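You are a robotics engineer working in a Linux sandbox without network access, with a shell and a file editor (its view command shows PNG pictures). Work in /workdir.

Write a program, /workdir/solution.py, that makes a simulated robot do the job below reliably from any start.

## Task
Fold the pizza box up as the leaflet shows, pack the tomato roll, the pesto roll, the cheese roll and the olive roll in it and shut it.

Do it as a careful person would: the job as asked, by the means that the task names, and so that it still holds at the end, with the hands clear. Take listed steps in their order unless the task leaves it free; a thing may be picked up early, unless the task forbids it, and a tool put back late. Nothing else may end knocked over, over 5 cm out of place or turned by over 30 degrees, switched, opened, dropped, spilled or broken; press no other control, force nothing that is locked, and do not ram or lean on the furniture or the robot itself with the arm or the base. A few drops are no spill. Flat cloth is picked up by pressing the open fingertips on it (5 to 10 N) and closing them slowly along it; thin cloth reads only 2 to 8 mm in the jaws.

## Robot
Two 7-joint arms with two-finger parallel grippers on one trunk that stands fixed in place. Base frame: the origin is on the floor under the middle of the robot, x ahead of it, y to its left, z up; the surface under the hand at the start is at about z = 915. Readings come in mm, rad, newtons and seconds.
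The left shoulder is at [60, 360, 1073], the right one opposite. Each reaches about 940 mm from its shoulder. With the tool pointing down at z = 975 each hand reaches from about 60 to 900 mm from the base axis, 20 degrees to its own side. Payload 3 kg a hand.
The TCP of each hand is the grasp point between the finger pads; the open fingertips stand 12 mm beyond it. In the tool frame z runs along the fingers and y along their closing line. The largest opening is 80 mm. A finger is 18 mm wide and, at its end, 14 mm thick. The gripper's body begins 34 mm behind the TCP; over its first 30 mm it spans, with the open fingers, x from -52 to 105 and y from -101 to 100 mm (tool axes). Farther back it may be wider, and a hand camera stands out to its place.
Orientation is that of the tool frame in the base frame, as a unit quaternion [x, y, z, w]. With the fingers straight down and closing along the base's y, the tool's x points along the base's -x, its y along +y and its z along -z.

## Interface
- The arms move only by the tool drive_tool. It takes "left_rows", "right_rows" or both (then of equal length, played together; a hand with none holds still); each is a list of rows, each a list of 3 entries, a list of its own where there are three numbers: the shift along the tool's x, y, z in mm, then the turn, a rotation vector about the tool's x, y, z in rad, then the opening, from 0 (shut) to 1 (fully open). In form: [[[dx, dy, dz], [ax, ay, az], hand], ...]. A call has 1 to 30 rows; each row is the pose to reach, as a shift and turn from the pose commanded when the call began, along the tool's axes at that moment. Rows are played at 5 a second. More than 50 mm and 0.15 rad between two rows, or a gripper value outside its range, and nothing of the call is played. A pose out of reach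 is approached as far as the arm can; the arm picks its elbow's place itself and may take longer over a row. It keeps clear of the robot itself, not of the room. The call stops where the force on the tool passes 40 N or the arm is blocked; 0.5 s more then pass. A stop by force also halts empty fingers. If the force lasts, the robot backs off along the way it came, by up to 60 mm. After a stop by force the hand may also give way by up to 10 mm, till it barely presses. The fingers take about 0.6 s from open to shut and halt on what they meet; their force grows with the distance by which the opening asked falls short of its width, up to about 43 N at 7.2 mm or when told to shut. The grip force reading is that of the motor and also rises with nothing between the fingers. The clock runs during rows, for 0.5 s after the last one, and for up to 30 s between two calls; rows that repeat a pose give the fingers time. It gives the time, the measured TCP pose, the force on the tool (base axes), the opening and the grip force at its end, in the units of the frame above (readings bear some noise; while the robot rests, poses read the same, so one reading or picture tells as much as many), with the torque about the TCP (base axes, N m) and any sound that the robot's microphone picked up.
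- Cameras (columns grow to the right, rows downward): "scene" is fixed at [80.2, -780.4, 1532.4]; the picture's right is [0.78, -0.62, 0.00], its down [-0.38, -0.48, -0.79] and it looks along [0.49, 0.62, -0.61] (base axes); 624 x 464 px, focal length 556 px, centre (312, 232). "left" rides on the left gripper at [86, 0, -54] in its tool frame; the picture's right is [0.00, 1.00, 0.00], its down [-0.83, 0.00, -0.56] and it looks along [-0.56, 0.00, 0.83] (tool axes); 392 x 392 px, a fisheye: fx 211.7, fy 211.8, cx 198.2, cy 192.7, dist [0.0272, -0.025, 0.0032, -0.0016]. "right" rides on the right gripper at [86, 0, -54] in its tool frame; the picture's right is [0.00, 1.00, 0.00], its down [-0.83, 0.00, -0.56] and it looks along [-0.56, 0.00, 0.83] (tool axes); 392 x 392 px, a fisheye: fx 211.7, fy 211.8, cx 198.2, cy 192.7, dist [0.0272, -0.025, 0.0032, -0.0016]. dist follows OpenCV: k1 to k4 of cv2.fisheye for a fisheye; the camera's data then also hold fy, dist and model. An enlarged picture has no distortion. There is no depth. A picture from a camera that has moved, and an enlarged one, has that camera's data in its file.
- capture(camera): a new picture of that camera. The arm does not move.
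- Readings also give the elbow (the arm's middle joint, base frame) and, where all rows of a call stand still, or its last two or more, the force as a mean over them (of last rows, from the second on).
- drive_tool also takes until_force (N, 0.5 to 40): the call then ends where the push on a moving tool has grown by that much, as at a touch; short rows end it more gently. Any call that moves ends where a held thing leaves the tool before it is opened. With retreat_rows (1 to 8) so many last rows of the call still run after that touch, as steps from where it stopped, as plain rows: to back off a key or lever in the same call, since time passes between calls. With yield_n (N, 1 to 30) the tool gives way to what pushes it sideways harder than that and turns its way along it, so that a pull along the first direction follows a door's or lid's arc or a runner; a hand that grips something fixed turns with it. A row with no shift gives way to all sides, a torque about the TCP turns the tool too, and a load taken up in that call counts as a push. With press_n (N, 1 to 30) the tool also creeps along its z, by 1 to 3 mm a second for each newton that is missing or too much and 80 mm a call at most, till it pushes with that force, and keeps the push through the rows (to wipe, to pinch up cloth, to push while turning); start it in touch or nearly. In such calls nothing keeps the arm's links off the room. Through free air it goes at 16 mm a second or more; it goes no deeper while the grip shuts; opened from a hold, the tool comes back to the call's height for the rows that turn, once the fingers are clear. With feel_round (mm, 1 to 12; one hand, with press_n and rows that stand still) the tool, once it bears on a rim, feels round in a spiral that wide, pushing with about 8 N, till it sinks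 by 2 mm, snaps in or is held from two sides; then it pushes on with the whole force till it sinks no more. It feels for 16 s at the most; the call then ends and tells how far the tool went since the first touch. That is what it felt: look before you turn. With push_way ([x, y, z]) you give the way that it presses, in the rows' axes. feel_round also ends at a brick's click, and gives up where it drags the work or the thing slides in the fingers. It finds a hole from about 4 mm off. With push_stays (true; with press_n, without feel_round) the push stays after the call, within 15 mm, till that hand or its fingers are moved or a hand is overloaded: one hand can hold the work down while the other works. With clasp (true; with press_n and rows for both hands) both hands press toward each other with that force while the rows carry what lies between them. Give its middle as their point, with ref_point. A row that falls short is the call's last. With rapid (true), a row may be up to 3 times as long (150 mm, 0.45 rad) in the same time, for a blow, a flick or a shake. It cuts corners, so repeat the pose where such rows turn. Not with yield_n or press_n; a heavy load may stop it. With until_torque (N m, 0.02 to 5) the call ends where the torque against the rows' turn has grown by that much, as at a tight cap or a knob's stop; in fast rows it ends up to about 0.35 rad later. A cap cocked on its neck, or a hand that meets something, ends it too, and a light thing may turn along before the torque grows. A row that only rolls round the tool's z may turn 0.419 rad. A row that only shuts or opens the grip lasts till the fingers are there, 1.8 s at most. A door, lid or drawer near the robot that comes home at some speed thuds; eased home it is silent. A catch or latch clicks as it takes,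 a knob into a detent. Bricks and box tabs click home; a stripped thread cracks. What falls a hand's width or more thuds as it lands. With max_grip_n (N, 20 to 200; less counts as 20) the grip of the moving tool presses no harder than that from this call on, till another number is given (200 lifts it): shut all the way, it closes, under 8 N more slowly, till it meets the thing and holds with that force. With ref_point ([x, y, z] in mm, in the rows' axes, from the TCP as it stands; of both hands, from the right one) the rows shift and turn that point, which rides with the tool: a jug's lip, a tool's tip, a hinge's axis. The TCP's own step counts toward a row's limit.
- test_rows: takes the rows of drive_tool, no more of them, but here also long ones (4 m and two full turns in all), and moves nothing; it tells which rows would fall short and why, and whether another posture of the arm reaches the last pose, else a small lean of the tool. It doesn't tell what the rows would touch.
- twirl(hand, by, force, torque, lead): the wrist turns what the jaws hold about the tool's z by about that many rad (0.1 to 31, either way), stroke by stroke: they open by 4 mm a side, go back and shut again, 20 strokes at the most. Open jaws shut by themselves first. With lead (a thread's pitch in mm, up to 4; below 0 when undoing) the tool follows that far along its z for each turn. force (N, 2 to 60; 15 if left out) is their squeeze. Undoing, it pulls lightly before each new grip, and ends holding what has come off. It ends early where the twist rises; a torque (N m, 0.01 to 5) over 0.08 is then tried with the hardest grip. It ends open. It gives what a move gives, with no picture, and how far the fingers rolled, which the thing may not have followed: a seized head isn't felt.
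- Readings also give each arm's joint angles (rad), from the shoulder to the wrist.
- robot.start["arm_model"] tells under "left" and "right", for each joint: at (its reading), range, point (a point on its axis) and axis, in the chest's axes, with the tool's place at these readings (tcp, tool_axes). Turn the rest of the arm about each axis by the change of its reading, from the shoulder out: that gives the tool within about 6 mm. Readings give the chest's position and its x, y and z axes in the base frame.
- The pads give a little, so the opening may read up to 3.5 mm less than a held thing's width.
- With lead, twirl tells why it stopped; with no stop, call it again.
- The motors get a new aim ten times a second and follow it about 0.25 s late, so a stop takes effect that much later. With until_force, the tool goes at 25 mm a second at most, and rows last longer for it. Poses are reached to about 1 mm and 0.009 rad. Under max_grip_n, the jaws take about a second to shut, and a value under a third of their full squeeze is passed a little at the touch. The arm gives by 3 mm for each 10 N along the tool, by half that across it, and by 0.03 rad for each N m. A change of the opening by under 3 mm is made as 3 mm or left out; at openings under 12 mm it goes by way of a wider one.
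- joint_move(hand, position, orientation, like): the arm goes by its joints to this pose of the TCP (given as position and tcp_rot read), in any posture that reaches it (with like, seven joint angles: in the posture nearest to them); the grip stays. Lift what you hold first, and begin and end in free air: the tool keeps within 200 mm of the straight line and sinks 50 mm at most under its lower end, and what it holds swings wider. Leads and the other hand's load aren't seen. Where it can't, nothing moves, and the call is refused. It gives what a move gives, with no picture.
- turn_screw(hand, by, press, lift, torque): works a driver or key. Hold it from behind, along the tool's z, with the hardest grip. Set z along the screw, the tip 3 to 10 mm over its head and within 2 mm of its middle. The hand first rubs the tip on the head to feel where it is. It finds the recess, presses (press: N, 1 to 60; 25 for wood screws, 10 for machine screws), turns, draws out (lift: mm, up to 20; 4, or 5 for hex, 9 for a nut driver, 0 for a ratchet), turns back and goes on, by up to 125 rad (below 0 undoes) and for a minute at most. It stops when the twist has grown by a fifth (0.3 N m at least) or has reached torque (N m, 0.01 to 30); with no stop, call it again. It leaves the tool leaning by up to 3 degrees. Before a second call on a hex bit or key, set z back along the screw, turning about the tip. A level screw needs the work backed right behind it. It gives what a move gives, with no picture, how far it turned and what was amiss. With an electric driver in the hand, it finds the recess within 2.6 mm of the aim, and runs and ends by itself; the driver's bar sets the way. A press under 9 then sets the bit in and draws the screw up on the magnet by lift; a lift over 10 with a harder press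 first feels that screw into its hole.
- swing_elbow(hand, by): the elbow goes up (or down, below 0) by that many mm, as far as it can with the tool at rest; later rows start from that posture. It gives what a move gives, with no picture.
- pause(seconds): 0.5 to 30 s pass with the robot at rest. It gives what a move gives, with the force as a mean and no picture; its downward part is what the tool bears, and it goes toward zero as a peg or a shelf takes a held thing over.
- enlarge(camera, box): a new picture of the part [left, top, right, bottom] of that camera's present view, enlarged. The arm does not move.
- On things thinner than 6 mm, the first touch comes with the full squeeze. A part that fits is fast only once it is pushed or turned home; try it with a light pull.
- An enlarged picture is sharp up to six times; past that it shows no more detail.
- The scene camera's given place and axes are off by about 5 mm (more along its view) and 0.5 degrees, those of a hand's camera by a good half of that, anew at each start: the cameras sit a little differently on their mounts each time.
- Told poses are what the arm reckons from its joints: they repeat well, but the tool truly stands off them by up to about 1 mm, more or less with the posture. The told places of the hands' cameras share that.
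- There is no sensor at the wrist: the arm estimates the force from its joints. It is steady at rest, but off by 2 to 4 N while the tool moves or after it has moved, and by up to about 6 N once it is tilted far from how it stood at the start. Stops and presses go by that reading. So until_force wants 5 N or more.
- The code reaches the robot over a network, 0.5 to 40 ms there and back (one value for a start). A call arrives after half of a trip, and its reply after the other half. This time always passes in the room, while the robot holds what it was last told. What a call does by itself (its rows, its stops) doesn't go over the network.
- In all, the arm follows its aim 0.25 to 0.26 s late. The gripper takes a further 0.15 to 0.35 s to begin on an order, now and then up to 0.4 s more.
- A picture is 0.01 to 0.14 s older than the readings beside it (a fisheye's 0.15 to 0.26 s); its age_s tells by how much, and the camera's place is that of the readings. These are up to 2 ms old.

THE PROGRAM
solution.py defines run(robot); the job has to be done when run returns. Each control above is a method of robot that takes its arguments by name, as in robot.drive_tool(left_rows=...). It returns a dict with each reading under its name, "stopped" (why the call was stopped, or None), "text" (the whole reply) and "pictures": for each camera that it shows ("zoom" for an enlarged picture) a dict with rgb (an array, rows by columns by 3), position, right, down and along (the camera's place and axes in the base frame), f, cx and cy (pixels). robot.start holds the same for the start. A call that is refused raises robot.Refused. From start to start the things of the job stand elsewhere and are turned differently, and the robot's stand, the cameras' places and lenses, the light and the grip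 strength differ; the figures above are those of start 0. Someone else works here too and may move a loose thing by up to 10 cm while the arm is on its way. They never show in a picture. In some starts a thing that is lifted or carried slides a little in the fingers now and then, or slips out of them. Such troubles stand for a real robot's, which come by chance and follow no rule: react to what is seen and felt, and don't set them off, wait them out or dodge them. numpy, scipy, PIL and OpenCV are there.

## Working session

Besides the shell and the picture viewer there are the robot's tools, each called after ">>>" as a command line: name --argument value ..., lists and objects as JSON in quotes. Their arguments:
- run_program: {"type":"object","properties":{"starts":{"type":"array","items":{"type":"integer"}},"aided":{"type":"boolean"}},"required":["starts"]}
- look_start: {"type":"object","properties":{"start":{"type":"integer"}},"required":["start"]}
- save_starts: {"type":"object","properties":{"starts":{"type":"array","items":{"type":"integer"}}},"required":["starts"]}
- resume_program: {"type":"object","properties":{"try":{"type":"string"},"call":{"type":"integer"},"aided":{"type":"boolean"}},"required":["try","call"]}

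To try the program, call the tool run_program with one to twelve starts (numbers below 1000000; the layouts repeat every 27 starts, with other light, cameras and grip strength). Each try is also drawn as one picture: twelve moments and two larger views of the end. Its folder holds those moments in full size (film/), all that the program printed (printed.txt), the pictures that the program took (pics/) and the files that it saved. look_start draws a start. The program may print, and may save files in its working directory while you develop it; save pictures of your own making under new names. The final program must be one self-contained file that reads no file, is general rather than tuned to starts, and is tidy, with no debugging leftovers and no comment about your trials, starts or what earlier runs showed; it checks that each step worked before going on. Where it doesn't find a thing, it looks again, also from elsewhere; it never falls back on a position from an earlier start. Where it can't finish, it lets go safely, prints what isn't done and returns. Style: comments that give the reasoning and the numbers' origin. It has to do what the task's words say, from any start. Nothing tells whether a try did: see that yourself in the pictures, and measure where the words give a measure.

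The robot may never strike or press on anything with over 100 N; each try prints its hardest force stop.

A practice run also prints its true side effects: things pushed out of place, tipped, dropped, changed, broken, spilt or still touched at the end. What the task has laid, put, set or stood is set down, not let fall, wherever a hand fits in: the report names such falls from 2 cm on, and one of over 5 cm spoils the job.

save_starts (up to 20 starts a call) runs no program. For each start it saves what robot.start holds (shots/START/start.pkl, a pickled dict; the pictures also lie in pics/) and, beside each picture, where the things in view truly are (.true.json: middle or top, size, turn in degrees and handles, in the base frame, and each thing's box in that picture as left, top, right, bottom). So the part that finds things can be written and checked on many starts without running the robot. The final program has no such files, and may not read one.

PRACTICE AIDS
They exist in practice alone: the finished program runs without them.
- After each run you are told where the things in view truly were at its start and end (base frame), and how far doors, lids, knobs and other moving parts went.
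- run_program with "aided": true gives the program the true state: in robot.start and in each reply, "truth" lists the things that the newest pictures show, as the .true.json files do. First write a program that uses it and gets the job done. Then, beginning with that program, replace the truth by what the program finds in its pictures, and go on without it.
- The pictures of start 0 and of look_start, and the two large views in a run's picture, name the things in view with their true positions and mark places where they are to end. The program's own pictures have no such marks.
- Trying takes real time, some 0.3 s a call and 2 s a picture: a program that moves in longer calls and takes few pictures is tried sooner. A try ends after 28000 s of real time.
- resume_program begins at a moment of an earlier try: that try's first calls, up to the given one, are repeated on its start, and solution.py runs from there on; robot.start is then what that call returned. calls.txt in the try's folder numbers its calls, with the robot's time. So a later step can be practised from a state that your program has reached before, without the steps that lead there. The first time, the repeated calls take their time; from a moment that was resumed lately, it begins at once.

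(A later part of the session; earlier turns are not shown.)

```bash
cd /workdir; sed -n 1,420p src/f_job.py
```

```text
# ------------------------------------------------------------------------------- the job

NEAR_SIDE, FAR_SIDE = ("side", NEAR), ("side", FAR)
OTHER = {"left": "right", "right": "left"}
TRIES = 4    # of each step
# Viewpoints: the hand, its camera's u and v, its height and its heading.  Each shows the panel
# in work against the counter and keeps clear of the hand that holds the box.
OVER_BLANK = ("right", 70, 120, 270, 0)
OVER_FAR_SIDE = ("right", 0, 110, 225, 30)
OVER_NEAR_SIDE = ("right", 80, 170, 225, 0)
OVER_FRONT = ("left", 50, -170, 230, -30)
OVER_BACK = ("right", 60, 200, 250, 30)
OVER_LID = ("right", 70, 240, 260, 20)
OVER_RAISED_LID = ("right", 120, 180, 340, 0)
OVER_INSIDE = ("right", 60, 20, 280, 0)


class Job:
    def __init__(self, robot):
        self.robot, self.arms = robot, Arms(robot)
        self.troubles = (Trouble, robot.Refused)
        self.cameras = {hand: Camera.of(robot.start["pictures"][hand]) for hand in SHOULDERS}
        # The box's frame.  Till it is seen, this only centres the search.
        self.box = Frame(*self.arms.aim["right"].tip[:2], 180).moved(-80, 0)
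        self.angles = {}       # its creases, as far as they are known
        self.unsure = []       # the creases that the next look has to measure
        self.counter = None    # a frame on the counter's edge
        self.room = {}         # v in that frame where the free counter ends, at FRONT and BACK
        self.holder = None     # the hand that holds the box
        self.level = None      # while it tips the box, its pose from before
        self.packed = []       # the spots of the rolls that lie well in the box
        self.astray = []       # and of those that lie elsewhere in it

    def move(self, **orders):
        return self.arms.move(self.box, **orders)

    def at(self, hand):
        return self.arms.pose(hand, self.box)

    # -- looking

    def overlook(self, hand, u, v, height=270, heading=0):
        """A pose with the camera over (u, v), from where it sees 18 degrees back and 48 ahead,
        or as near to that as the arm reaches."""
        pose = Pose(np.array([u, v, height]) - down(heading) @ CAMERA, down(heading), OPEN)
        while stretch(hand, self.box, pose) > STRETCH[1] - 5:
            pose = pose.shifted(*10 * unit(self.box.from_room(SHOULDERS[hand]) - pose.tip)[:2])
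        return pose

    def rest(self, hand):
        """Out of the other hand's way."""
        self.move(**{hand: [self.overlook(hand, 150, 420 if hand == "right" else -520, 330)]})

    def look(self, hand, pose):
        """A picture from there, once the arm has settled: pictures are a quarter second old."""
        self.move(**{hand: [pose]}, hold=2)
        self.arms.settle(hand)
        return View(self.robot.capture(camera=hand)["pictures"][hand], self.cameras[hand])

    def expect(self, name, angle):
        """A crease is about to be worked; the next look tells what has come of it."""
        self.angles[name] = angle
        self.unsure = [*dict.fromkeys([*self.unsure, name])]

    def fit(self, view, anywhere=False):
        """Take the box's place and its unsure creases from a view, if it shows them well."""
        raw = not view.mount.any()    # till it is calibrated, the camera's mount is fitted too

        def fit_from(frame):
            angles = dict(self.angles)
            if self.unsure:
                frame = fit_box([view], frame, angles).frame
            for name in self.unsure * min(2, len(self.unsure)):    # one may hide another
                angles[name] = gauge_crease(view, frame, angles, name)
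            return fit_box([view], frame, angles, self.unsure, raw)

        fit = fit_from(self.box)
        if anywhere or fit.share < 0.75:    # it may have been moved
            reach, yaws = (320, span(-176, 180, 4)) if anywhere else (120, span(-32, 32, 4))
            guess = search_box(view, self.box, self.angles, reach, yaws)
            fit = max(fit, fit_from(guess), key=lambda f: f.share)
        # A holding hand and the box's own shade hide up to two fifths of the contour.
        good = fit.share > 0.5 and fit.doubt < (8 if raw else 2.5)
        if good:
            self.box, self.angles, self.unsure = fit.frame, fit.angles, []
        return good

    def locate(self, hand, u, v, height, heading):
        """Find the box from that viewpoint, or else from higher up or farther out."""
        for du, dz, anywhere in (0, 0, False), (-30, 40, False), (60, 60, True):
            view = self.look(hand, self.overlook(hand, u + du, v, height + dz, heading))
            if self.fit(view, anywhere):
                return view
        raise Trouble("the box doesn't show in the shape and place that it should have")

    def stands(self, name, least, viewpoint):
        """Whether a look shows that crease at this angle or more."""
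        self.locate(*viewpoint)
        return self.angles.get(name, 0) >= least

    def calibrate(self, hand, viewpoints):
        """The camera sits some 3 mm off its told place, which is more than the folds allow.
        Views of the flat blank with the hand turned between them tell the two apart."""
        views = [self.locate(hand, *viewpoint) for viewpoint in viewpoints]
        fit = fit_box(views, self.box, {}, calibrate=True)
        if fit.share < 0.8 or fit.doubt > 1.5 or np.any(np.abs(fit.mount) > 5 * MOUNT_ERROR):
            raise Trouble(f"the {hand} camera's views of the blank don't agree")
        self.cameras[hand].mount[:], self.box = fit.mount, fit.frame
        return views

    def survey(self):
        """Find the blank and the counter's edge."""
        def views():
            for hand in "right", "left":
                yield View(self.robot.start["pictures"][hand], self.cameras[hand])
            for u, v in (120, 0), (120, 200), (0, 100), (120, -150):
                yield self.look("right", self.overlook("right", u, v, 320))

        if not any(self.fit(view, anywhere=True) for view in views()):
            raise Trouble("no flat pizza box is to be seen")
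        if abs(wrap(self.box.yaw - 180)) > 60:
            raise Trouble("the blank doesn't lie with its lid to the right")
        self.calibrate("right", [(70, 30, 280, -10), (0, 170, 280, 80), (90, 130, 280, 0)])
        for u in 130, 220, 310, 60:
            self.counter = find_counter(self.look("right", self.overlook("right", u, 60)), self.box)
            if self.counter:
                return
        raise Trouble("the counter's edge isn't to be seen")

    def measure_room(self):
        """How far the counter is free beyond the blank's two ends."""
        views = {BACK: self.look("right", self.overlook("right", 30, 350)),
                 FRONT: self.calibrate("left", [(70, -90, 250, 15), (20, -170, 250, -70)])[0]}
        for way, end in (BACK, 365), (FRONT, -207):
            start = self.counter.from_room(self.box.to_room([0, end, 0]))[1]
            self.room[way] = free_run(views[way], self.counter, start, way)

    # -- bringing the blank to the counter's edge

    def drag_blank(self, u, v):
        """Press on the base and draw it along by (u, v) in the counter's axes.  The fingers
        creep by a third, which is allowed for up to 25 mm."""
        way = self.box.axes.T @ self.counter.axes @ [u, v, 0]
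        goal = self.box.moved(*way[:2])
        way *= 1 + min(0.4, 25 / np.linalg.norm(way))
        press = Pose(np.array([0, 20, 4]) - 0.2 * way, down(), OPEN)
        self.move(right=[press.shifted(z=50), press.shifted(z=7)], step=30)
        self.move(right=[press], step=3)
        self.move(right=[press], hold=4, press_n=10, push_stays=True)
        self.move(right=[press.shifted(*way)], step=10, press_n=10)
        self.move(right=[press.shifted(*way).shifted(z=50)])
        self.box = goal

    def square_blank(self, skew):
        """A pressed blank won't turn, so two fingertips push back the end that is nearer the
        robot.  It then turns about a point on the other side of its centre of weight, at
        158 mm (its radius of gyration) squared over the push's arm."""
        edge, v, gap = (WING + FLAP, 240, 56) if skew < 0 else (134, -78, 66)
        pivot = np.array([0, BALANCE - 158 ** 2 / (v - BALANCE), 0])
        push = Pose([edge + HALF, v, 0.7], down(), gap)
        self.move(right=[push.shifted(10, z=60), push.shifted(10, z=10)], step=30)
        self.move(right=[push.shifted(10)], step=3)
        self.move(right=[push.turned(Z, -a, pivot) for a in span(0, skew, 2)], step=7)
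        end = push.turned(Z, -skew, pivot)
        self.move(right=[end.shifted(5, z=3), end.shifted(5, z=60)], step=30)
        self.box = self.box.moved(0, pivot[1], -skew).moved(0, -pivot[1])

    def overhang(self):
        """How far the near crease stands out over the drop, where the left hand is to grip."""
        return self.counter.from_room(self.box.to_room([SIDE, -65, 0]))[0]

    def bring_to_edge(self):
        """A flat card can't be pinched off the counter, so its near side has to overhang: with
        the crease 10 mm out.  A skew blank stays farther in till it is turned."""
        along = self.counter.from_room(self.box.to_room([0, BALANCE, 0]))[1]
        for _ in range(12):
            view = self.locate(*OVER_BLANK)
            if self.counter.from_room(view.place()[0])[0] < 5:    # else the counter's front shows
                self.counter = find_counter(view, self.box) or self.counter
            skew = wrap(self.box.yaw - self.counter.yaw)
            square = abs(skew) < 3.5
            u, v, _ = self.counter.from_room(self.box.to_room([0, BALANCE, 0]))
            u, v = 10 - (self.overhang() if square else u + SIDE + 1.2 * abs(skew)), along - v
            if np.hypot(u, v / 2) > (6 if square else 45):
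                self.drag_blank(u, v)
            elif not square:
                self.square_blank(skew)
            else:
                return
        raise Trouble("the blank hasn't come to the counter's edge")

    # -- holding the box and moving it about

    def grasp(self, hand, pose, layers):
        """Shut the fingers and check that so many layers of card are between them.  Jaws that
        stick on the way are opened a little and shut once more."""
        for _ in range(2):
            self.move(**{hand: [pose.opened(0)]}, hold=3, may_stop=GAVE_WAY)
            width = self.arms.width(hand)
            if -2 < width - 2 * MID * layers < 2.5:
                return
            self.move(**{hand: [pose.opened(max(12, width + 10))]}, hold=1)
        raise Trouble(f"the {hand} hand has shut to {width} mm on {layers} layers of card")

    def let_go(self):
        """A side that is held upright springs out by 20 degrees and would take the box along
        unless the hand opens wide."""
        hand, self.holder, self.level = self.holder, None, None
        if hand:
            springs = 40 < self.angles.get(NEAR_SIDE, 0) < 85
            grip = self.at(hand).opened(56 if springs else 34)
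            self.move(**{hand: [grip]}, hold=3)
            self.move(**{hand: [grip.shifted(*-60 * grip.axes[:, 2])]})
            if springs:
                self.expect(NEAR_SIDE, 60)

    def take_overhang(self, press):
        """The left hand takes the overhanging near side by its faces.  The right one presses
        the blank down at `press`, so that the closing fingers can't shove it, and stays there."""
        def way(slant):
            grip = side_grip("left", self.angles.get(NEAR_SIDE, 0), -65, slant, 28)
            high = Pose([180, -200, 200], side_grip("left", 45, 0, slant, 0).axes, 28)
            return [high, grip.shifted(*-56 * grip.axes[:, 2]), grip]

        def will_do(slant):    # with 4 degrees to spare, for squaring the box afterwards
            left = way(slant) + way(slant - 4)[2:] + way(slant + 4)[2:]
            return self.arms.reach(self.box, left=[*left, lifted(left[2], 50, 50)],
                                   right=[passing] * 3 + [press] * 3)

        self.rest("left")
        self.bring_to_edge()
        # Square to the edge, the forearm would have to be where the trunk is, the more so the
        # farther right the box lies; too slanted, the wrist is at its end.
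        passing = Pose([-40, 110, 150], down(90), 0)
        slants = np.clip((-20 - self.box.y) / 14, 6, 24) + np.array([0, -4, 4, -8, 8, 12])
        slant = next(filter(will_do, slants), slants[0])
        self.move(left=way(slant)[:2])
        self.locate(*OVER_BLANK)
        if abs(self.overhang() - 10) > 9:
            raise Trouble("the blank has been moved")
        self.move(right=[passing, press.shifted(z=50), press.shifted(z=9)])
        self.move(right=[press], step=4)
        self.move(right=[press], hold=3, press_n=20, push_stays=True)
        self.move(left=way(slant)[1:], step=15)
        self.grasp("left", way(slant)[2], 1)
        self.holder = "left"

    def stop_pressing(self):
        self.move(right=[self.at("right").shifted(z=55), Pose([-40, 110, 170], down(90), OPEN)])

    def hold_overhang(self):
        if not self.holder:
            self.take_overhang(Pose([-40, 200, 6], down(180), 0))
            self.stop_pressing()

    def hold_near_side(self, hand, v, slant):
        """The shutting fingers stand the folded side up at 80 degrees."""
        if self.holder == hand and abs(self.at(hand).tip[1] - v) < 20:
            return
        changing = self.holder == hand
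        self.let_go()
        if not changing:
            self.locate(*(OVER_FRONT if hand == "right" else OVER_NEAR_SIDE))
        grip = side_grip(hand, 80, v, slant, 56)
        low = grip.shifted(z=-5)
        self.move(**{hand: [grip.shifted(*-60 * grip.axes[:, 2])]})
        self.move(**{hand: [low]}, step=20)
        self.move(**{hand: [low.opened(gap) for gap in span(44, 14, 6)]})
        self.grasp(hand, low, 1)
        self.move(**{hand: [grip.opened(0).shifted(z=3)]})    # the rising side has lifted the pads
        self.holder, self.angles[NEAR_SIDE] = hand, 80
        self.unsure = [name for name in self.unsure if name != NEAR_SIDE]

    def hold_front_wall(self):
        if self.holder != "left":
            self.move(left=[front_grip(32, 75)], hold=2)
            self.move(left=[front_grip(32)], step=20)
            self.grasp("left", front_grip(0), 3)
            self.let_go()
            self.holder = "left"

    def tipped(self, *angles):
        """The holding hand's poses with the box tipped onto its front, which lifts the lid."""
        self.level = self.level or self.at(self.holder)
        return [self.level.turned(X, a, FRONT_CREASE - MID * (Y + Z)) for a in angles]

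    def slide(self, front, back, viewpoint, left=(), right=(), depths=(60, 270)):
        """The holding hand slides the box to where it is square to the counter's edge, has `front`
        and `back` mm free either side of its middle and the hands reach these poses.  Of such
        places it takes the nearest one that has the near wall just on the counter."""
        def cost(place):
            u, v, _ = self.counter.from_room(place.to_room([0, 0, 0]))
            strains = strain("left", place, left) + strain("right", place, right)
            return abs(u + 90) + 0.7 * abs(v - here) + 20 * strains

        here = self.counter.from_room(self.box.to_room([0, 0, 0]))[1]
        first = self.room[FRONT] + front
        place = min((self.counter.moved(-depth, along) for depth in span(*depths, 10)
                     for along in span(first, max(first, self.room[BACK] - back), 8)), key=cost)
        if np.hypot(place.x - self.box.x, place.y - self.box.y) > 9:
            self.arms.move(place, **{self.holder: [self.at(self.holder)]}, step=20, swing=0.05)
            self.box = place
            self.locate(*viewpoint)

    # -- the sides and their ears

    def start_far_side(self):
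        """Lift the base to 50 degrees against the pressed far side.  Under its own weight that
        then keeps about 10: enough for a fingertip to take its edge along."""
        if self.holder:
            self.back_off()
        self.take_overhang(Pose([-100, 95, 6], turn(X, -18) @ down(180), 0))
        grip = self.level = self.at("left")
        self.expect(FAR_SIDE, 15)
        self.move(left=[lifted(grip, a, a) for a in span(5, 50, 5)], step=20, hold=10)
        self.move(left=[lifted(grip, a, max(a, 12)) for a in span(40, 0, 10)], step=30, hold=3)
        self.angles.update({NEAR_SIDE: 12, ("wing", FAR): 10})
        self.stop_pressing()

    def fold_far_side(self):
        """To 146 degrees, from which it springs back to nearly 80."""
        self.hold_overhang()
        self.slide(214, 365, OVER_FAR_SIDE, right=[far_ear_push(FRONT, 0, 84, 16)],
                   depths=(40, SIDE - 10))
        start, passing = far_side_push(20).shifted(-10), Pose([-60, 60, 160], down(100), 0)
        self.expect(FAR_SIDE, 78)
        self.move(right=[passing, start.shifted(z=80)])
        self.move(right=[start], step=20)
        self.move(right=[far_side_push(a) for a in [*span(20, 60, 6), 68, 76, *span(85, 146, 9)]],
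                  step=8, hold=20)
        self.move(right=[far_side_push(a) for a in (120, 100, 85, 70)]
                  + [Pose([-125, -15, 90], down(180), 0), passing.opened(OPEN)], step=25)

    def fold_ear(self, s, t):
        """To 127 degrees, from which it springs back to about 70."""
        if s == FAR:
            self.hold_overhang()
        elif t == BACK:
            self.hold_near_side("left", -65, 15)
        else:
            self.hold_near_side("right", 58, -25)
            self.locate(*OVER_FRONT)
        hand, side_angle = OTHER[self.holder], self.angles["side", s]
        push = far_ear_push if s == FAR else near_ear_push
        start, end = push(t, 0, side_angle, off=16), push(t, 55, side_angle)
        self.expect(("ear", s, t), 70)
        self.move(**{hand: [start.shifted(z=90), start]})
        self.move(**{hand: [push(t, a, side_angle) for a in span(0, 127.5, 7.5)]},
                  step=14, swing=0.14, hold=12)
        self.move(**{hand: [push(t, a, side_angle) for a in span(113, 55, 14.5)]
                     + [end.shifted(z=80)]}, step=30, swing=0.14)

    def set_near_side(self, *angles, **orders):
        """The holding hand takes the near side through these angles."""
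        grip, now = self.at(self.holder), self.angles[NEAR_SIDE]
        way = [grip.turned(-Y, a - now, NEAR_CREASE) for a in angles]
        self.move(**{self.holder: way}, **orders)
        self.angles[NEAR_SIDE] = angles[-1]

    def fold_near_side(self):
        """To 100 degrees.  It would spring back to 60, but a hand holds it at 80 from here on."""
        self.hold_overhang()
        aside = ("right", 30, 260, 230, 0)
        self.move(right=[self.overlook(*aside)])
        self.set_near_side(*span(self.angles[NEAR_SIDE], 66, 14), step=25)
        self.slide(214, 365, aside, left=[near_ear_push(FRONT, a, 80) for a in (0, 70, 127)],
                   right=[side_grip("right", 80, 58, -25, 0), side_grip("right", 80, -45, -5, 0),
                          near_ear_push(BACK, 0, 80, 16)])
        self.set_near_side(78, 89, 100, step=25, hold=8)
        self.set_near_side(90, 80)

    # -- the front wall

    def start_front_wall(self):
        """Stand the box on its front wall at 55 degrees; that then keeps about 24.  The pads
        bear only 0.35 N m, so for this the side is held near the front."""
        self.hold_near_side("right", 58, -25)
        self.move(left=[self.overlook("left", 100, -480, 300, -60)])
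        self.hold_near_side("right", -45, -5)
        self.level = self.at("right")
        way = [self.level.turned(X, a, FRONT_CREASE).shifted(z=min(1, a / 20))
               for a in span(0, 55, 5)]
        self.expect("front", 24)
        self.move(right=way, hold=10)
        self.move(right=way[::-1], step=30)
        self.hold_near_side("right", 58, -25)

    def roll_over(self):
        """Raise the front wall, bend the inner wall over the ears and pinch it down."""
        def raising(angle):    # steered by its end, the wall can't overshoot and sweep the ears in
            v, z = FRONT_CREASE[1:] + (WALL + WALL_TOP + INNER) * frontward(angle) - [MID, 11]
            return front_finger((v, max(z, 28)), 50, FINGER)

        def bending(bend):
            return front_finger(inner_wall_point(bend, 37 + max(0, bend - 60) / 3), 50, FINGER)

        def pinching(bend):    # the other finger comes up to the front wall meanwhile
            v, z = inner_wall_point(bend, np.interp(bend, [90, 120, 152], [32, 33, 38]))
            return front_finger((v, z), v + END + 2 + max(0, 120 - bend) / 5, 0)

        self.hold_near_side("right", 58, -25)
        self.slide(150, 365, OVER_FRONT, left=[front_grip(0, 80), WALL_PUSH.shifted(z=17)],
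                   right=[side_grip("right", 80, 58, -25, 0)])
        way = [raising(a) for a in span(min(self.angles["front"], 60), 74, 6)]
        self.expect("front", 90)
        self.move(left=[way[0].shifted(v=-14, z=80), way[0].shifted(v=-14)])
        self.move(left=way, step=12)
        self.set_near_side(90)
        self.move(left=[raising(a) for a in (80, 86, 90)], step=12, hold=3)
        self.move(left=[bending(b) for b in span(10, 90, 10)], step=8, hold=1)
        self.angles.update({"top": 81, "inner": 99, NEAR_SIDE: 89, FAR_SIDE: 89,
                            ("ear", NEAR, FRONT): 90, ("ear", FAR, FRONT): 90})
        way = [pinching(b) for b in span(96, 152, 8)]
        # The tabs drag over the base before they snap through, so the hand eases up meanwhile.
        z = way[-1].tip[2]
        way += [front_grip(gap, z + 0.6 * i).shifted(v=max(0, gap - 10) / 2)
                for i, gap in enumerate((22, 19, 16, 13, 0), 1)]
        for pose in way:
            self.move(left=[pose], hold=1, may_stop=GAVE_WAY)
        self.grasp("left", front_grip(0, z - 1), 3)
```

```bash
cd /workdir; sed -n 420,800p src/f_job.py
```

```text
        self.grasp("left", front_grip(0, z - 1), 3)
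        self.move(left=[self.at("left").opened(32)], hold=2)
        self.move(left=[front_grip(32, 80)])

    def seat_tabs(self):
        """A push on the wall's top clicks both tabs home; failing that, one over each tab."""
        self.expect("front", 90)
        for u in 0, 45, -45:
            top = WALL_PUSH.shifted(u)
            self.move(left=[top.shifted(z=17)], hold=2)
            self.move(left=[top], step=10, hold=2)
            self.move(left=[top.shifted(z=-14)], step=5, until_force=12, may_stop=TOUCHED)
            self.move(left=[top.shifted(z=17)])
            if self.arms.clicks >= 2:
                return
        print("The tabs weren't heard to click; the wall's standing has to tell.")

    # -- the back wall and the lid

    def pinch_back_ear(self, s):
        """The back wall can't sweep in an ear that stands at 70 degrees: it would lift it by its
        corner.  Pinched against its side, to 152 degrees, the ear keeps a right angle."""
        astride = partial(ear_pinch, s)
        self.hold_front_wall()
        self.slide(118, 365, OVER_BACK, left=[front_grip(0)], depths=(60, 250),
                   right=[ear_pinch(side, 74, v, 46) for side in (NEAR, FAR) for v in (61, 122)])
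        self.move(right=[astride(74, 122, 46, 80), astride(74, 122, 46)], step=30)
        self.move(right=[astride(74, 65, 46)], step=8)
        self.move(right=[astride(76, 63, 36)] * 3 + [astride(77.5, 61.5, 28)] * 3
                  + [astride(78, 61, 22)], hold=20)
        self.move(right=[astride(74, 65, 46)], hold=2)
        self.move(right=[astride(74, 115, 46), astride(74, 115, 46, 80)], step=20)

    def ear_is_square(self, s):
        view, ear = self.locate(*OVER_BACK), ("ear", s, BACK)
        self.angles[ear] = gauge_ear(view, self.box, self.angles, ear)
        return self.angles[ear] >= 80

    def slide_for_hook(self, name, viewpoint):
        """Over the far wing the hand's body reaches 110 mm farther in than the lid does."""
        self.hold_front_wall()
        self.slide(118, 480, viewpoint, left=[front_grip(0)], right=hook_reach(name, 45),
                   depths=(60, 170 if name == ("wing", FAR) else 250))

    def raise_back_wall(self):
        """With the box tipped, a pad gets under the flap's end and takes lid and back wall up to
        97 degrees.  They sink back to about 33 under the lid's weight."""
        self.slide_for_hook(("wing", FAR), OVER_BACK)
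        start = hook(Y, LID_END + FLAP, (-83, 39), (7, 8))
        self.expect("back", 33)
        self.move(left=self.tipped(8), right=[start.shifted(z=120)], step=30)
        self.move(right=[start], step=25)
        self.move(right=[lid_end_hook(6)], step=8)
        self.move(left=self.tipped(7, 5, 3, 1, 0), right=[lid_end_hook(a) for a in span(9, 21, 3)])
        self.move(right=[lid_end_hook(a) for a in (26, 32, 38, *span(45, 97, 6.5))], hold=12)
        self.move(right=[lid_end_hook(a) for a in span(91, 45, 6.6)]
                  + [lid_end_hook(45).shifted(z=70)])

    def fold_on_lid(self, name):
        """One finger presses the lid flat; the other takes the panel's edge up on its pad's ledge
        and, closing, bends it.  The wings have to keep a right angle to find their way in between
        the sides; the flap is steered in by a finger, so 56 degrees will do."""
        def stairs(poses):    # the jaws make no step under 3 mm, so they move every other row
            return [pose.opened(poses[i | 1].gap) for i, pose in enumerate(poses)]

        stroke, result = (2.8, 56) if name == "flap" else (6, 90)
        self.slide_for_hook(name, OVER_RAISED_LID)
        way = hook_approach(name, max(25, self.angles["back"] + 7))
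        self.expect("back", 0)
        self.expect(name, result)
        self.move(left=self.tipped(10), right=way[:2])
        self.move(right=way[1:], step=25)
        self.move(right=[hook_on(name, (-65, 39), (25, 8))], step=6)
        self.move(left=self.tipped(0), hold=1)
        way = [hook_stroke(name, t) for t in np.linspace(0, stroke, 2 * int(2.5 * stroke) + 1)]
        self.move(right=[hook_on(name, (-67, 28), (25, 6)), hook_on(name, (-67.5, 16), (25, 5)),
                         hook_on(name, (-67.5, 8), (25, 4)), way[0]], step=5)
        press = dict(press_n=20, push_stays=True)
        self.move(right=way[:1], hold=5, **press)
        self.move(right=stairs(way[1:]), **press)
        self.move(right=way[-1:], hold=14, **press)
        self.move(right=stairs(way[-2:-14:-1]), **press)
        # Opened while they still press, the fingers would jam on the lid.
        off = way[-13].shifted(z=16)
        self.move(right=[off], step=8, hold=1)
        off = off.shifted(*4 * (PANELS[name][1] + Z)).opened(min(OPEN, off.gap + 24))
        self.move(right=[off.turned(X, a, BACK_CREASE)._replace(axes=turn(X, a / 2) @ off.axes)
                         for a in (0, 10, 20)], step=30)

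    def raise_lid(self):
        """Pressing the lid flat has undone the back wall's fold; this makes it good."""
        self.slide_for_hook("flap", OVER_LID)
        start, end = behind_lid(21).shifted(v=35, z=-5), behind_lid(45)
        self.expect("back", 34)
        self.move(left=self.tipped(15), right=[start.shifted(z=90), start], step=30)
        self.move(right=[behind_lid(21)], step=10)
        self.move(left=self.tipped(0), hold=1)
        self.move(right=[behind_lid(a) for a in span(27, 98.5, 6.5)], hold=12)
        self.move(right=[behind_lid(a) for a in span(91, 45, 6.6)]
                  + [end.shifted(v=30), end.shifted(v=60, z=100)])

    def set_box_down(self):
        """Where the left hand reaches into it, if it can, and both have room to shut it."""
        self.hold_front_wall()
        self.slide(145, 440, OVER_RAISED_LID, left=[front_stop(), *map(over_place, PLACES)],
                   right=[behind_lid(21), behind_lid(80), lid_pinch(11)], depths=(60, 160))
        self.let_go()
        self.count_packed()

    # -- the rolls

    def count_packed(self):
        self.rest("left")
        view = self.locate(*OVER_INSIDE)
        rolls = find_rolls(view, self.box, (0, 0), 70)
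        self.packed = [roll.spot for roll in rolls if is_packed(roll.spot)]
        self.astray = [roll.spot for roll in rolls if not is_packed(roll.spot)]
        return len(self.packed)

    def loose_rolls(self):
        """The rolls that are still to pack, in the task's order.  They lie where the free counter
        ends; one that was moved or has fallen is looked for all the way to the box."""
        wanted, rolls = [*FILLINGS.values()][len(self.packed):], []
        u, v, _ = self.box.from_room(self.counter.to_room([-120, self.room[FRONT] - 100, 0]))
        for hand, around, heading in (("left", (u, v), 0), ("left", (u, v / 2), -20),
                                      ("left", (u, v - 120), -50), ("right", (0, -40), 0)):
            self.rest(OTHER[hand])
            eye = around + 70 * ray(heading)
            view = self.look(hand, self.overlook(hand, *eye, 280, heading))
            for roll in find_rolls(view, self.box, around, 200):
                if not is_packed(roll.spot) and all(
                        np.linalg.norm(roll.spot - other.spot) > ROLL for other in rolls):
                    rolls.append(roll)
            if len(rolls) >= len(wanted):
                break
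        if not rolls:
            raise Trouble("no loose roll is to be seen")
        _, order = linear_sum_assignment([[np.linalg.norm(roll.hue - hue) for roll in rolls]
                                          for hue in wanted])
        return [rolls[i].spot for i in order]

    def roll_grip(self, spot, others):
        """The fingers close along the counter where they have room to.  Far in on the counter,
        the hand leans forward, clear of whatever stands at the back."""
        heading = max(span(-97.5, 60, 7.5),
                      key=lambda h: min(6, finger_room(spot, h, others)) - abs(h) / 45)
        depth = -self.counter.from_room(self.box.to_room([*spot, 0]))[0]
        return heading, np.clip((depth - 160) / 4, 0, 14)

    def pack_roll(self):
        """Pack the next roll, on the place that leaves the rest within reach too."""
        def effort(hand, spot, place):
            poses = [over_roll(spot, *self.roll_grip(spot, [])), over_place(place)]
            return (hand == "right") + strain(hand, self.box, poses)

        spots = self.astray or self.loose_rolls()
        free = [p for p in PLACES if not any(np.all(p * spot > 0) for spot in self.packed)]
        _, places = linear_sum_assignment([[min(effort(hand, spot, place) for hand in SHOULDERS)
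                                            for place in free] for spot in spots])
        spot, place = spots[0], free[places[0]]
        hand = min(SHOULDERS, key=lambda h: effort(h, spot, place))
        self.rest(OTHER[hand])
        source = self.pick_roll(hand, spot, spots[1:] + self.packed)
        try:
            self.carry_roll(hand, source, over_place(place))
        except Trouble:
            if self.arms.squeeze(hand) > 1.5:
                self.carry_roll(hand, self.at(hand), source)
            raise

    def pick_roll(self, hand, spot, others):
        """A last look from close up, as someone may have moved it or its neighbours."""
        heading, lean = self.roll_grip(spot, others)
        self.move(**{hand: [over_roll(spot, heading, lean).shifted(z=170)]})
        view = self.look(hand, over_roll(spot, heading, lean).shifted(z=90))
        spots = sorted((roll.spot for roll in find_rolls(view, self.box, spot, 90)),
                       key=lambda found: np.linalg.norm(found - spot))
        if not spots or np.linalg.norm(spots[0] - spot) > 15:
            raise Trouble("the roll is no longer where it was")
        if finger_room(spots[0], heading, spots[1:]) < 1.5:
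            raise Trouble("the fingers have no room beside the roll")
        grip = over_roll(spots[0], heading, lean)
        self.move(**{hand: [grip.shifted(z=30)]}, step=20)
        self.move(**{hand: [grip]}, step=5, until_force=8)
        self.move(**{hand: [grip.opened(ROLL_HELD)]}, hold=5, may_stop=GAVE_WAY)
        return grip

    def carry_roll(self, hand, source, target):
        """No higher than the other rolls and the walls call for, in case it slips."""
        def carried(part):
            spot = (source.tip + part * (target.tip - source.tip))[:2]
            height = np.interp(np.abs(spot).max(), [135, 165], [68, 42])
            return Pose(np.r_[spot, height], source.axes, ROLL_HELD)

        way, held = [carried(part) for part in span(0, 1, 0.1)], target.opened(ROLL_HELD)
        self.move(**{hand: way[:1]}, step=15)
        if self.arms.squeeze(hand) < 1.5:
            raise Trouble("the fingers have come up empty")
        self.move(**{hand: [*way, way[-1]._replace(axes=target.axes), held.shifted(z=22)]}, step=30)
        self.move(**{hand: [held]}, step=5, until_force=8, may_stop=TOUCHED)
        if self.at(hand).tip[2] > held.tip[2] + 12:
            raise Trouble("something lies where the roll is to go")
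        free = self.at(hand).opened(2 * ROLL + 7)
        self.move(**{hand: [free]}, hold=3)
        self.move(**{hand: [free.shifted(z=90)]})

    # -- shutting

    def bend_lid(self):
        """Raise the lid, and bend its own crease by 52 degrees with the fingertips low on it, where
        they can't tip the box.  It then stands upright and leaves a hand room behind it."""
        def low(wall_angle, slope):
            return edges_on(on_lid(wall_angle, slope, 70), -40)

        self.move(right=[behind_lid(a) for a in span(21, 79.5, 6.5)], step=25)
        self.move(right=[edges_on((131, 176), -40), low(80, 100), low(90, 90)], step=15)
        self.move(right=[low(90, slope) for slope in span(83, 38, 7.5)], step=10, hold=12)
        self.move(right=[low(90, slope) for slope in span(45, 90, 15)]
                  + [low(70, 110), low(70, 110).shifted(v=110)], step=20)

    def lower_lid(self):
        """One finger brings the lid down to 17 degrees; the other ends behind the back wall."""
        def pushing(wall_angle, slope, distance):
            return in_file(on_lid(wall_angle, slope, distance), behind=FINGER)

        def sinking(slope):
            rise = np.tan(np.radians(slope))
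            return in_file(np.array([26.7, 51 + 64.8 * rise + max(0, 13 * rise - 7.5)]))

        way = [pushing(a, 155 - a, 64) for a in span(45, 90, 7.5)]
        self.move(right=[way[0].shifted(v=70), way[0]])
        self.move(right=way, step=15)
        self.move(right=[pushing(90, slope, 70) for slope in span(59, 41, 6)] + [sinking(35)],
                  step=8)
        self.move(right=[sinking(slope) for slope in (29, 23, 19)] + [lid_pinch(17)], step=5)

    def tuck_flap(self):
        """The left fingertips push the flap behind the front wall, follow it down till it has
        entered, and press the lid home."""
        def on_flap(slope, angle):
            return edges_on(on_lid(90, slope, LID) - MID * frontward(slope + 90)
                            + 15 * frontward(angle - 90) + MID * frontward(angle), 45)

        self.move(left=[edges_on((-118, 48), 60), edges_on((-118, 95), 50),
                        edges_on((-98, 100), 45)], step=25)
        self.move(left=[on_flap(17, a) for a in span(58, -5, 7)], step=3, hold=1)
        slopes = span(16, 10.6, 0.9)
        self.move(left=[on_flap(slope, -5) for slope in slopes],
                  right=[lid_pinch(slope) for slope in slopes], hold=1)
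        self.move(left=[on_flap(10.6, -5).shifted(v=-20, z=2)], step=5)
        self.move(left=[edges_on(point, 55) for point in ((-105, 115), (-62, 115), (-62, 104))],
                  step=20)
        self.move(left=[edges_on((-62, 63), 55)], step=5, until_force=14, may_stop=TOUCHED, hold=10)
        off = lid_pinch(11).shifted(v=15, z=5)
        self.move(left=[edges_on((-62, 90), 55), edges_on((-150, 200), 55)],
                  right=[off, off.shifted(z=200)])

    def shut(self):
        self.expect("back", self.angles["back"])
        self.locate(*OVER_RAISED_LID)
        straight, start = self.angles.get("lid", 0) < 15, behind_lid(21).shifted(v=25)
        self.move(right=[start.shifted(v=30, z=140), start] if straight else [start.shifted(z=160)])
        self.move(left=[Pose([0, -130, 150], turn(X, 30) @ down(45), OPEN),
                        edges_on((-115, 100), 60), edges_on((-110, 46), 60)])
        self.move(left=[front_stop()], step=8)
        self.expect("lid", 92)
        self.expect("back", 88)
        if straight:
            self.bend_lid()
        self.lower_lid()
        self.tuck_flap()

    def is_shut(self):
        """A lid whose flap hasn't entered springs open.  From the side, a gap shows best."""
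        self.locate("right", 130, 40, 260, 0)
        return self.angles["back"] + self.angles.get("lid", 0) >= 172

    # -- the order of work, and what to do when a step fails

    def steps(self):
        """Title, action and check of each step.  The least angles are two thirds to five sixths
        of what the card keeps; with less, the step after wouldn't work."""
        def crease(name, least, viewpoint):
            return partial(self.stands, name, least, viewpoint)

        def ear(s, t, viewpoint):
            return partial(self.fold_ear, s, t), crease(("ear", s, t), 55, viewpoint)

        def back_ear(s):
            return partial(self.pinch_back_ear, s), partial(self.ear_is_square, s)

        def on_the_lid(name, least):
            return partial(self.fold_on_lid, name), crease(name, least, OVER_LID)

        return [
            ("find the blank", self.survey, None),
            ("draw the blank to the counter's edge", self.bring_to_edge, None),
            ("measure the free counter", self.measure_room, None),
            ("start the far side", self.start_far_side, crease(FAR_SIDE, 5, OVER_FAR_SIDE)),
            ("fold up the far side", self.fold_far_side, crease(FAR_SIDE, 65, OVER_FAR_SIDE)),
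            ("fold in the far front ear", *ear(FAR, FRONT, OVER_FAR_SIDE)),
            ("fold in the far back ear", *ear(FAR, BACK, OVER_FAR_SIDE)),
            ("fold up the near side", self.fold_near_side, crease(NEAR_SIDE, 52, OVER_NEAR_SIDE)),
            ("fold in the near back ear", *ear(NEAR, BACK, OVER_NEAR_SIDE)),
            ("fold in the near front ear", *ear(NEAR, FRONT, OVER_FRONT)),
            ("start the front wall", self.start_front_wall, crease("front", 14, OVER_FRONT)),
            ("roll the front wall over", self.roll_over, crease("front", 75, OVER_FRONT)),
            ("seat the tabs", self.seat_tabs, crease("front", 75, OVER_FRONT)),
            ("square the near back ear", *back_ear(NEAR)),
            ("square the far back ear", *back_ear(FAR)),
            ("raise the back wall", self.raise_back_wall, crease("back", 20, OVER_RAISED_LID)),
            ("fold in the far wing", *on_the_lid(("wing", FAR), 75)),
            ("fold in the near wing", *on_the_lid(("wing", NEAR), 75)),
            ("fold in the flap", *on_the_lid("flap", 40)),
            ("raise the lid", self.raise_lid, crease("back", 24, OVER_RAISED_LID)),
            ("set the box down", self.set_box_down, None),
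            *[(f"pack the {filling} roll", self.pack_roll, lambda n=n: self.count_packed() > n)
              for n, filling in enumerate(FILLINGS)],
            ("shut the lid", self.shut, self.is_shut),
        ]

    def withdraw(self, hand):
        """Open, draw back along the fingers, rise and go home, as far as each of these can go."""
        pose = self.at(hand).opened(min(OPEN, self.arms.width(hand) + 16))
        back = pose.shifted(*-50 * pose.axes[:, 2])
        for way in [pose] * 4, [back], [back.shifted(z=max(0, 270 - back.tip[2]))]:
            with suppress(*self.troubles):
                self.move(**{hand: way}, step=25)
        with suppress(*self.troubles):
            self.arms.go_home(hand)

    def back_off(self):
        """Clear the working hand, set the box level and let go of it."""
        last = self.holder or "left"
        self.withdraw(OTHER[last])
        with suppress(*self.troubles):
            if self.holder and self.level:
                self.move(**{last: [self.level]}, step=20)
        with suppress(*self.troubles):
            self.let_go()
        self.withdraw(last)
        if NEAR_SIDE in self.angles and "inner" not in self.angles:
            self.expect(NEAR_SIDE, self.angles[NEAR_SIDE])

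    def attempt(self, title, action, check):
        """Do a step till its check passes.  A step without one raises Trouble if it fails.  After
        trouble, the check also finds the box anew, and the step takes the hold that it needs."""
        for _ in range(TRIES):
            try:
                action()
                self.level = None
                if not check or check():
                    return
                print(f"{title}: the look shows it undone")
            except self.troubles as trouble:
                print(f"{title}: {trouble}")
                self.back_off()
                if check and check():
                    return
                if not check and self.counter:
                    self.locate(*OVER_INSIDE)
        raise Trouble(f"it has failed {TRIES} times")


def run(robot):
    job = Job(robot)
    steps = job.steps()
    for done, step in enumerate(steps):
        try:
            job.attempt(*step)
        except job.troubles as trouble:
            job.back_off()
            print(f"Gave up, as {trouble}.  Not done:", "; ".join(s[0] for s in steps[done:]))
            return
    print("The box is folded, packed and shut.")
```

```bash
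cd /workdir; cat dev/dbg.py; cat dev/l.sh; cat dev/mk.py; ls runs | tail -8
```

```text
# ===== development harness (not part of the program) =====
import pickle, base64, traceback
np.set_printoptions(precision=1, suppress=True, linewidth=200)
_log = open('log.txt', 'w')
def L(*a):
    _log.write(' '.join(str(x) for x in a) + '\n'); _log.flush()
def _tn(name):
    if isinstance(name, str):
        return 'pizza box ' + {'front': 'front wall', 'top': 'wall top', 'inner': 'inner wall', 'back': 'back wall', 'lid': 'lid', 'flap': 'lid flap'}[name]
    side = 'right' if name[1] == 1 else 'left'
    return f'pizza box {side} ' + ('side' if name[0] == 'side' else 'lid wing' if name[0] == 'wing' else ('back' if name[2] == 1 else 'front') + ' ear')
class Spy:
    def __init__(s, r, n=0):
        s.r = r; s.n = n; s.start = r.start; s.Refused = r.Refused; s.T = {}; s.t = r.start.get('t', 0)
    def __getattr__(s, k):
        def call(**a):
            s.n += 1
            r = getattr(s.r, k)(**a)
            s.t = r.get('t', s.t); s.last = r
            if r.get('truth') and r.get('pictures'): s.T = {t['name']: t for t in r['truth']}
            return r
        return call
    def angles(s):
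        sh = lambda n: n[10:].replace('right ', 'N').replace('left ', 'F').replace('lid ', '').replace('front ear', 'fe').replace('back ear', 'be').replace(' wall', '').replace('wall ', '')
        return ' '.join(f"{sh(n)}={t['now']:.0f}" for n, t in sorted(s.T.items()) if 'now' in t and n.startswith('pizza') and abs(t['now']) > .5)
def _err(job, fr=None):
    b = job.robot.T.get('pizza box'); fr = fr or job.box
    if not b: return ''
    d = fr.from_room([*b['centre'][:2], TABLE])
    return f"true-est u {d[0]:.1f} v {d[1]:.1f} yaw {wrap(b['yaw'] - fr.yaw):.1f} tilt {b['tilt']}"
def _wrap(cls, name, after):
    f = getattr(cls, name)
    def g(s, *a, **k):
        r = f(s, *a, **k); after(s, r, *a, **k); return r
    setattr(cls, name, g)
_fits = []
_fit_box = fit_box
def fit_box(*a, **k):
    f = _fit_box(*a, **k); _fits.append(f); return f
_jfit = Job.fit
def _fit(s, view, anywhere=False):
    _fits.clear(); free = list(s.unsure); before = (tuple(s.box), dict(s.angles)); r = _jfit(s, view, anywhere)
    f = next((f for f in _fits if f.frame is s.box), None) or max(_fits, key=lambda f: f.share)
    pickle.dump(dict(lens=dict(view.lens), white=view.white, mount=view.mount.copy(), frame=tuple(f.frame), angles=dict(f.angles), free=free, before=before, T=s.robot.T), open(f'v{s.robot.n}.pkl', 'wb'))
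    sh = lambda k: k if isinstance(k, str) else k[0] + ''.join('+' if x > 0 else '-' for x in k[1:])
    L(f"  #{s.robot.n} fit {'ok' if r else 'BAD'} {np.array(f.frame)} share {f.share:.2f} doubt {f.doubt:.1f}", *[f"{sh(k)}:{f.angles[k]:.0f}/{s.robot.T.get(_tn(k), {}).get('now', '')}" for k in free], _err(s, f.frame), '|', s.robot.angles())
    return r
Job.fit = _fit
_wrap(Job, 'calibrate', lambda s, r, h, v: L('  calib', h, s.cameras[h].mount, f'share {_fits[-1].share:.2f}', _err(s)))
_wrap(Job, 'ear_is_square', lambda s, r, k: L('  ear', k, s.angles['ear', k, 1], 'true', s.robot.T.get(_tn(('ear', k, 1)), {}).get('now')))
_wrap(Job, 'measure_room', lambda s, r: L('  room', *[s.counter.to_room([0, s.room[w], 0])[1].round() for w in (FRONT, BACK)], 'counter', np.array(s.counter)))
_wrap(Job, 'slide', lambda s, r, *a, **k: L('  at', np.array(s.box), 'depth', -s.counter.from_room([s.box.x, s.box.y, TABLE])[0].round()))
_wrap(Job, 'count_packed', lambda s, r: L('  packed', np.array(s.packed).tolist(), 'astray', np.array(s.astray).tolist()))
_wrap(Job, 'loose_rolls', lambda s, r: L('  loose', np.round(r).tolist(), 'true', [s.box.from_room(s.robot.T[k + ' roll']['centre']).round().tolist() for k in FILLINGS if k + ' roll' in s.robot.T]))
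_wrap(Arms, 'reach', lambda s, r, *a, **k: r or L('  reach no:', s.robot.last['text'][:200].replace('\n', ' ')))
_print = print
def print(*a):
    L('!!', *a); _print(' '.join(map(str, a))[:170])
_mv = Arms.move
def _move(s, frame, **k):
    hs = [h for h in SHOULDERS if h in k]; aim = {h: k[h][-1] for h in hs}
    who = [f for f in traceback.extract_stack() if f.name not in ('move', '_move')][-1]
    try: return _mv(s, frame, **k)
    finally:
        r = s.reading; o = []
        for h in hs:
            m = frame.from_room(s.measured(h, 0).tip)
            o.append(f"{h[0].upper()} {m} e {m - aim[h].tip} F {frame.axes.T @ r[h + '_ft_force']} w {r[h + '_gripper_width']} g {r[h + '_grip_force']}")
        x = [l for l in r['text'].split('\n') if l.startswith('heard') or 'reach' in l]
        L(f"    {'M' if x else 'm'}{s.robot.n} {who.name}:{who.lineno} t{r['t']:.0f}", *o, ('STOP ' + r['stopped'][:110]) if r['stopped'] else '', x or '')
        if TRACE and who.name in TRACE:
            s.robot.capture(camera='scene'); L('      >', s.robot.angles())
Arms.move = _move
TRACE = (); RESUME = None; UNTIL = None; SCENE = False
_att = Job.attempt; _steps = Job.steps; _init = Job.__init__; _sf = open('states.txt', 'w')
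class _Until(Exception): pass
def _attempt(job, title, action, check):
    st = {k: (tuple(v) if isinstance(v, Frame) else v) for k, v in job.__dict__.items() if k in ('box', 'counter', 'angles', 'unsure', 'room', 'holder', 'packed', 'astray')}
    st['cameras'] = {h: tuple(c) for h, c in job.cameras.items()}
    st['aim'] = {h: tuple(p) for h, p in job.arms.aim.items()}; st['clicks'] = job.arms.clicks
    st['start'] = {k: v for k, v in job.robot.start.items() if k.endswith(('_position', '_tcp_rot', 'angles'))}
    _sf.write(repr((job.robot.n, title, base64.b64encode(pickle.dumps(st)).decode())) + '\n'); _sf.flush()
    if UNTIL and UNTIL in title: raise _Until
    L(f'== {title} call {job.robot.n} t {job.robot.t:.0f}')
    _att(job, title, action, check)
    if SCENE: job.robot.capture(camera='scene'); L('  end', job.robot.angles(), _err(job))
def _jsteps(job):
    st = _steps(job)
    return st[[s[0] for s in st].index(RESUME[1]):] if RESUME else st
def _jinit(job, robot):
    _init(job, robot)
    if RESUME:
        st = pickle.loads(base64.b64decode(RESUME[2])); robot.start.update(st.pop('start'))
        job.arms.reading = robot.last; job.arms.aim = {h: Pose(*p) for h, p in st.pop('aim').items()}; job.arms.clicks = st.pop('clicks')
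        job.__dict__.update(st); job.cameras = {h: Camera(*c) for h, c in job.cameras.items()}; job.box = Frame(*job.box); job.counter = job.counter and Frame(*job.counter)
Job.attempt = _attempt; Job.steps = _jsteps; Job.__init__ = _jinit
_run = run
def run(robot):
    spy = Spy(robot, RESUME[0] if RESUME else 0)
    if RESUME:
        spy.start = dict(spy.pause(seconds=0.5)); spy.start['pictures'] = {h: {'rgb': np.zeros((392, 392, 3))} for h in SHOULDERS}
    try: _run(spy)
    except _Until: pass
    except Exception as e:
        print('CRASH', repr(e)[:120], [f'{f.name}:{f.lineno}' for f in traceback.extract_tb(e.__traceback__)][-4:]); L(traceback.format_exc())
    spy.capture(camera='scene'); L('  end t', spy.t, spy.angles())
#!/bin/bash
# l.sh RUNDIR [m] : log without moves (m: with moves)
if [ "$2" = m ]; then cat runs/$1/log.txt; else grep -vE '^    m' runs/$1/log.txt; fi | sed -E "s/\.( |\])/\1/g; s/  +/ /g; s/\[ /[/g; s/ \]/]/g; s/true-est/Δ/; s/ tilt 0//" | cut -c1-${3:-200}
# mk.py [clean] [from=RUNDIR:step] [until=step] [trace=a,b] : build solution.py
import sys,ast
s=''.join(open(f'/workdir/src/{f}.py').read().rstrip('\n')+'\n\n\n' for f in('a_model','b_vision','c_things','d_arms','e_poses','f_job')).rstrip('\n')+'\n'
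if 'clean' not in sys.argv:
    s+=open('/workdir/dev/dbg.py').read()
    for a in sys.argv[1:]:
        k,v=a.split('=')
        if k=='from':
            d,st=v.replace('+',' ').split(':'); r=[x for x in map(ast.literal_eval,open(f'/workdir/runs/{d}/states.txt')) if st in x[1]][0]; s+=f'RESUME={r!r}\n'; print('resume',d,'call',r[0])
        if k=='until': s+=f'UNTIL={v.replace(chr(43),chr(32))!r}\n'
        if k=='trace': s+=f'TRACE={tuple(v.split(","))!r}\n'
        if k=='extra': s+=open(f'/workdir/dev/{v}.py').read()
        if k=='scene': s+=f'SCENE={v}\n'
open('/workdir/solution.py','w').write(s); compile(s,'solution.py','exec')
052_start6
052_start7
052_start8
053_start0
054_start1
054_start6
054_start7
054_start8
```

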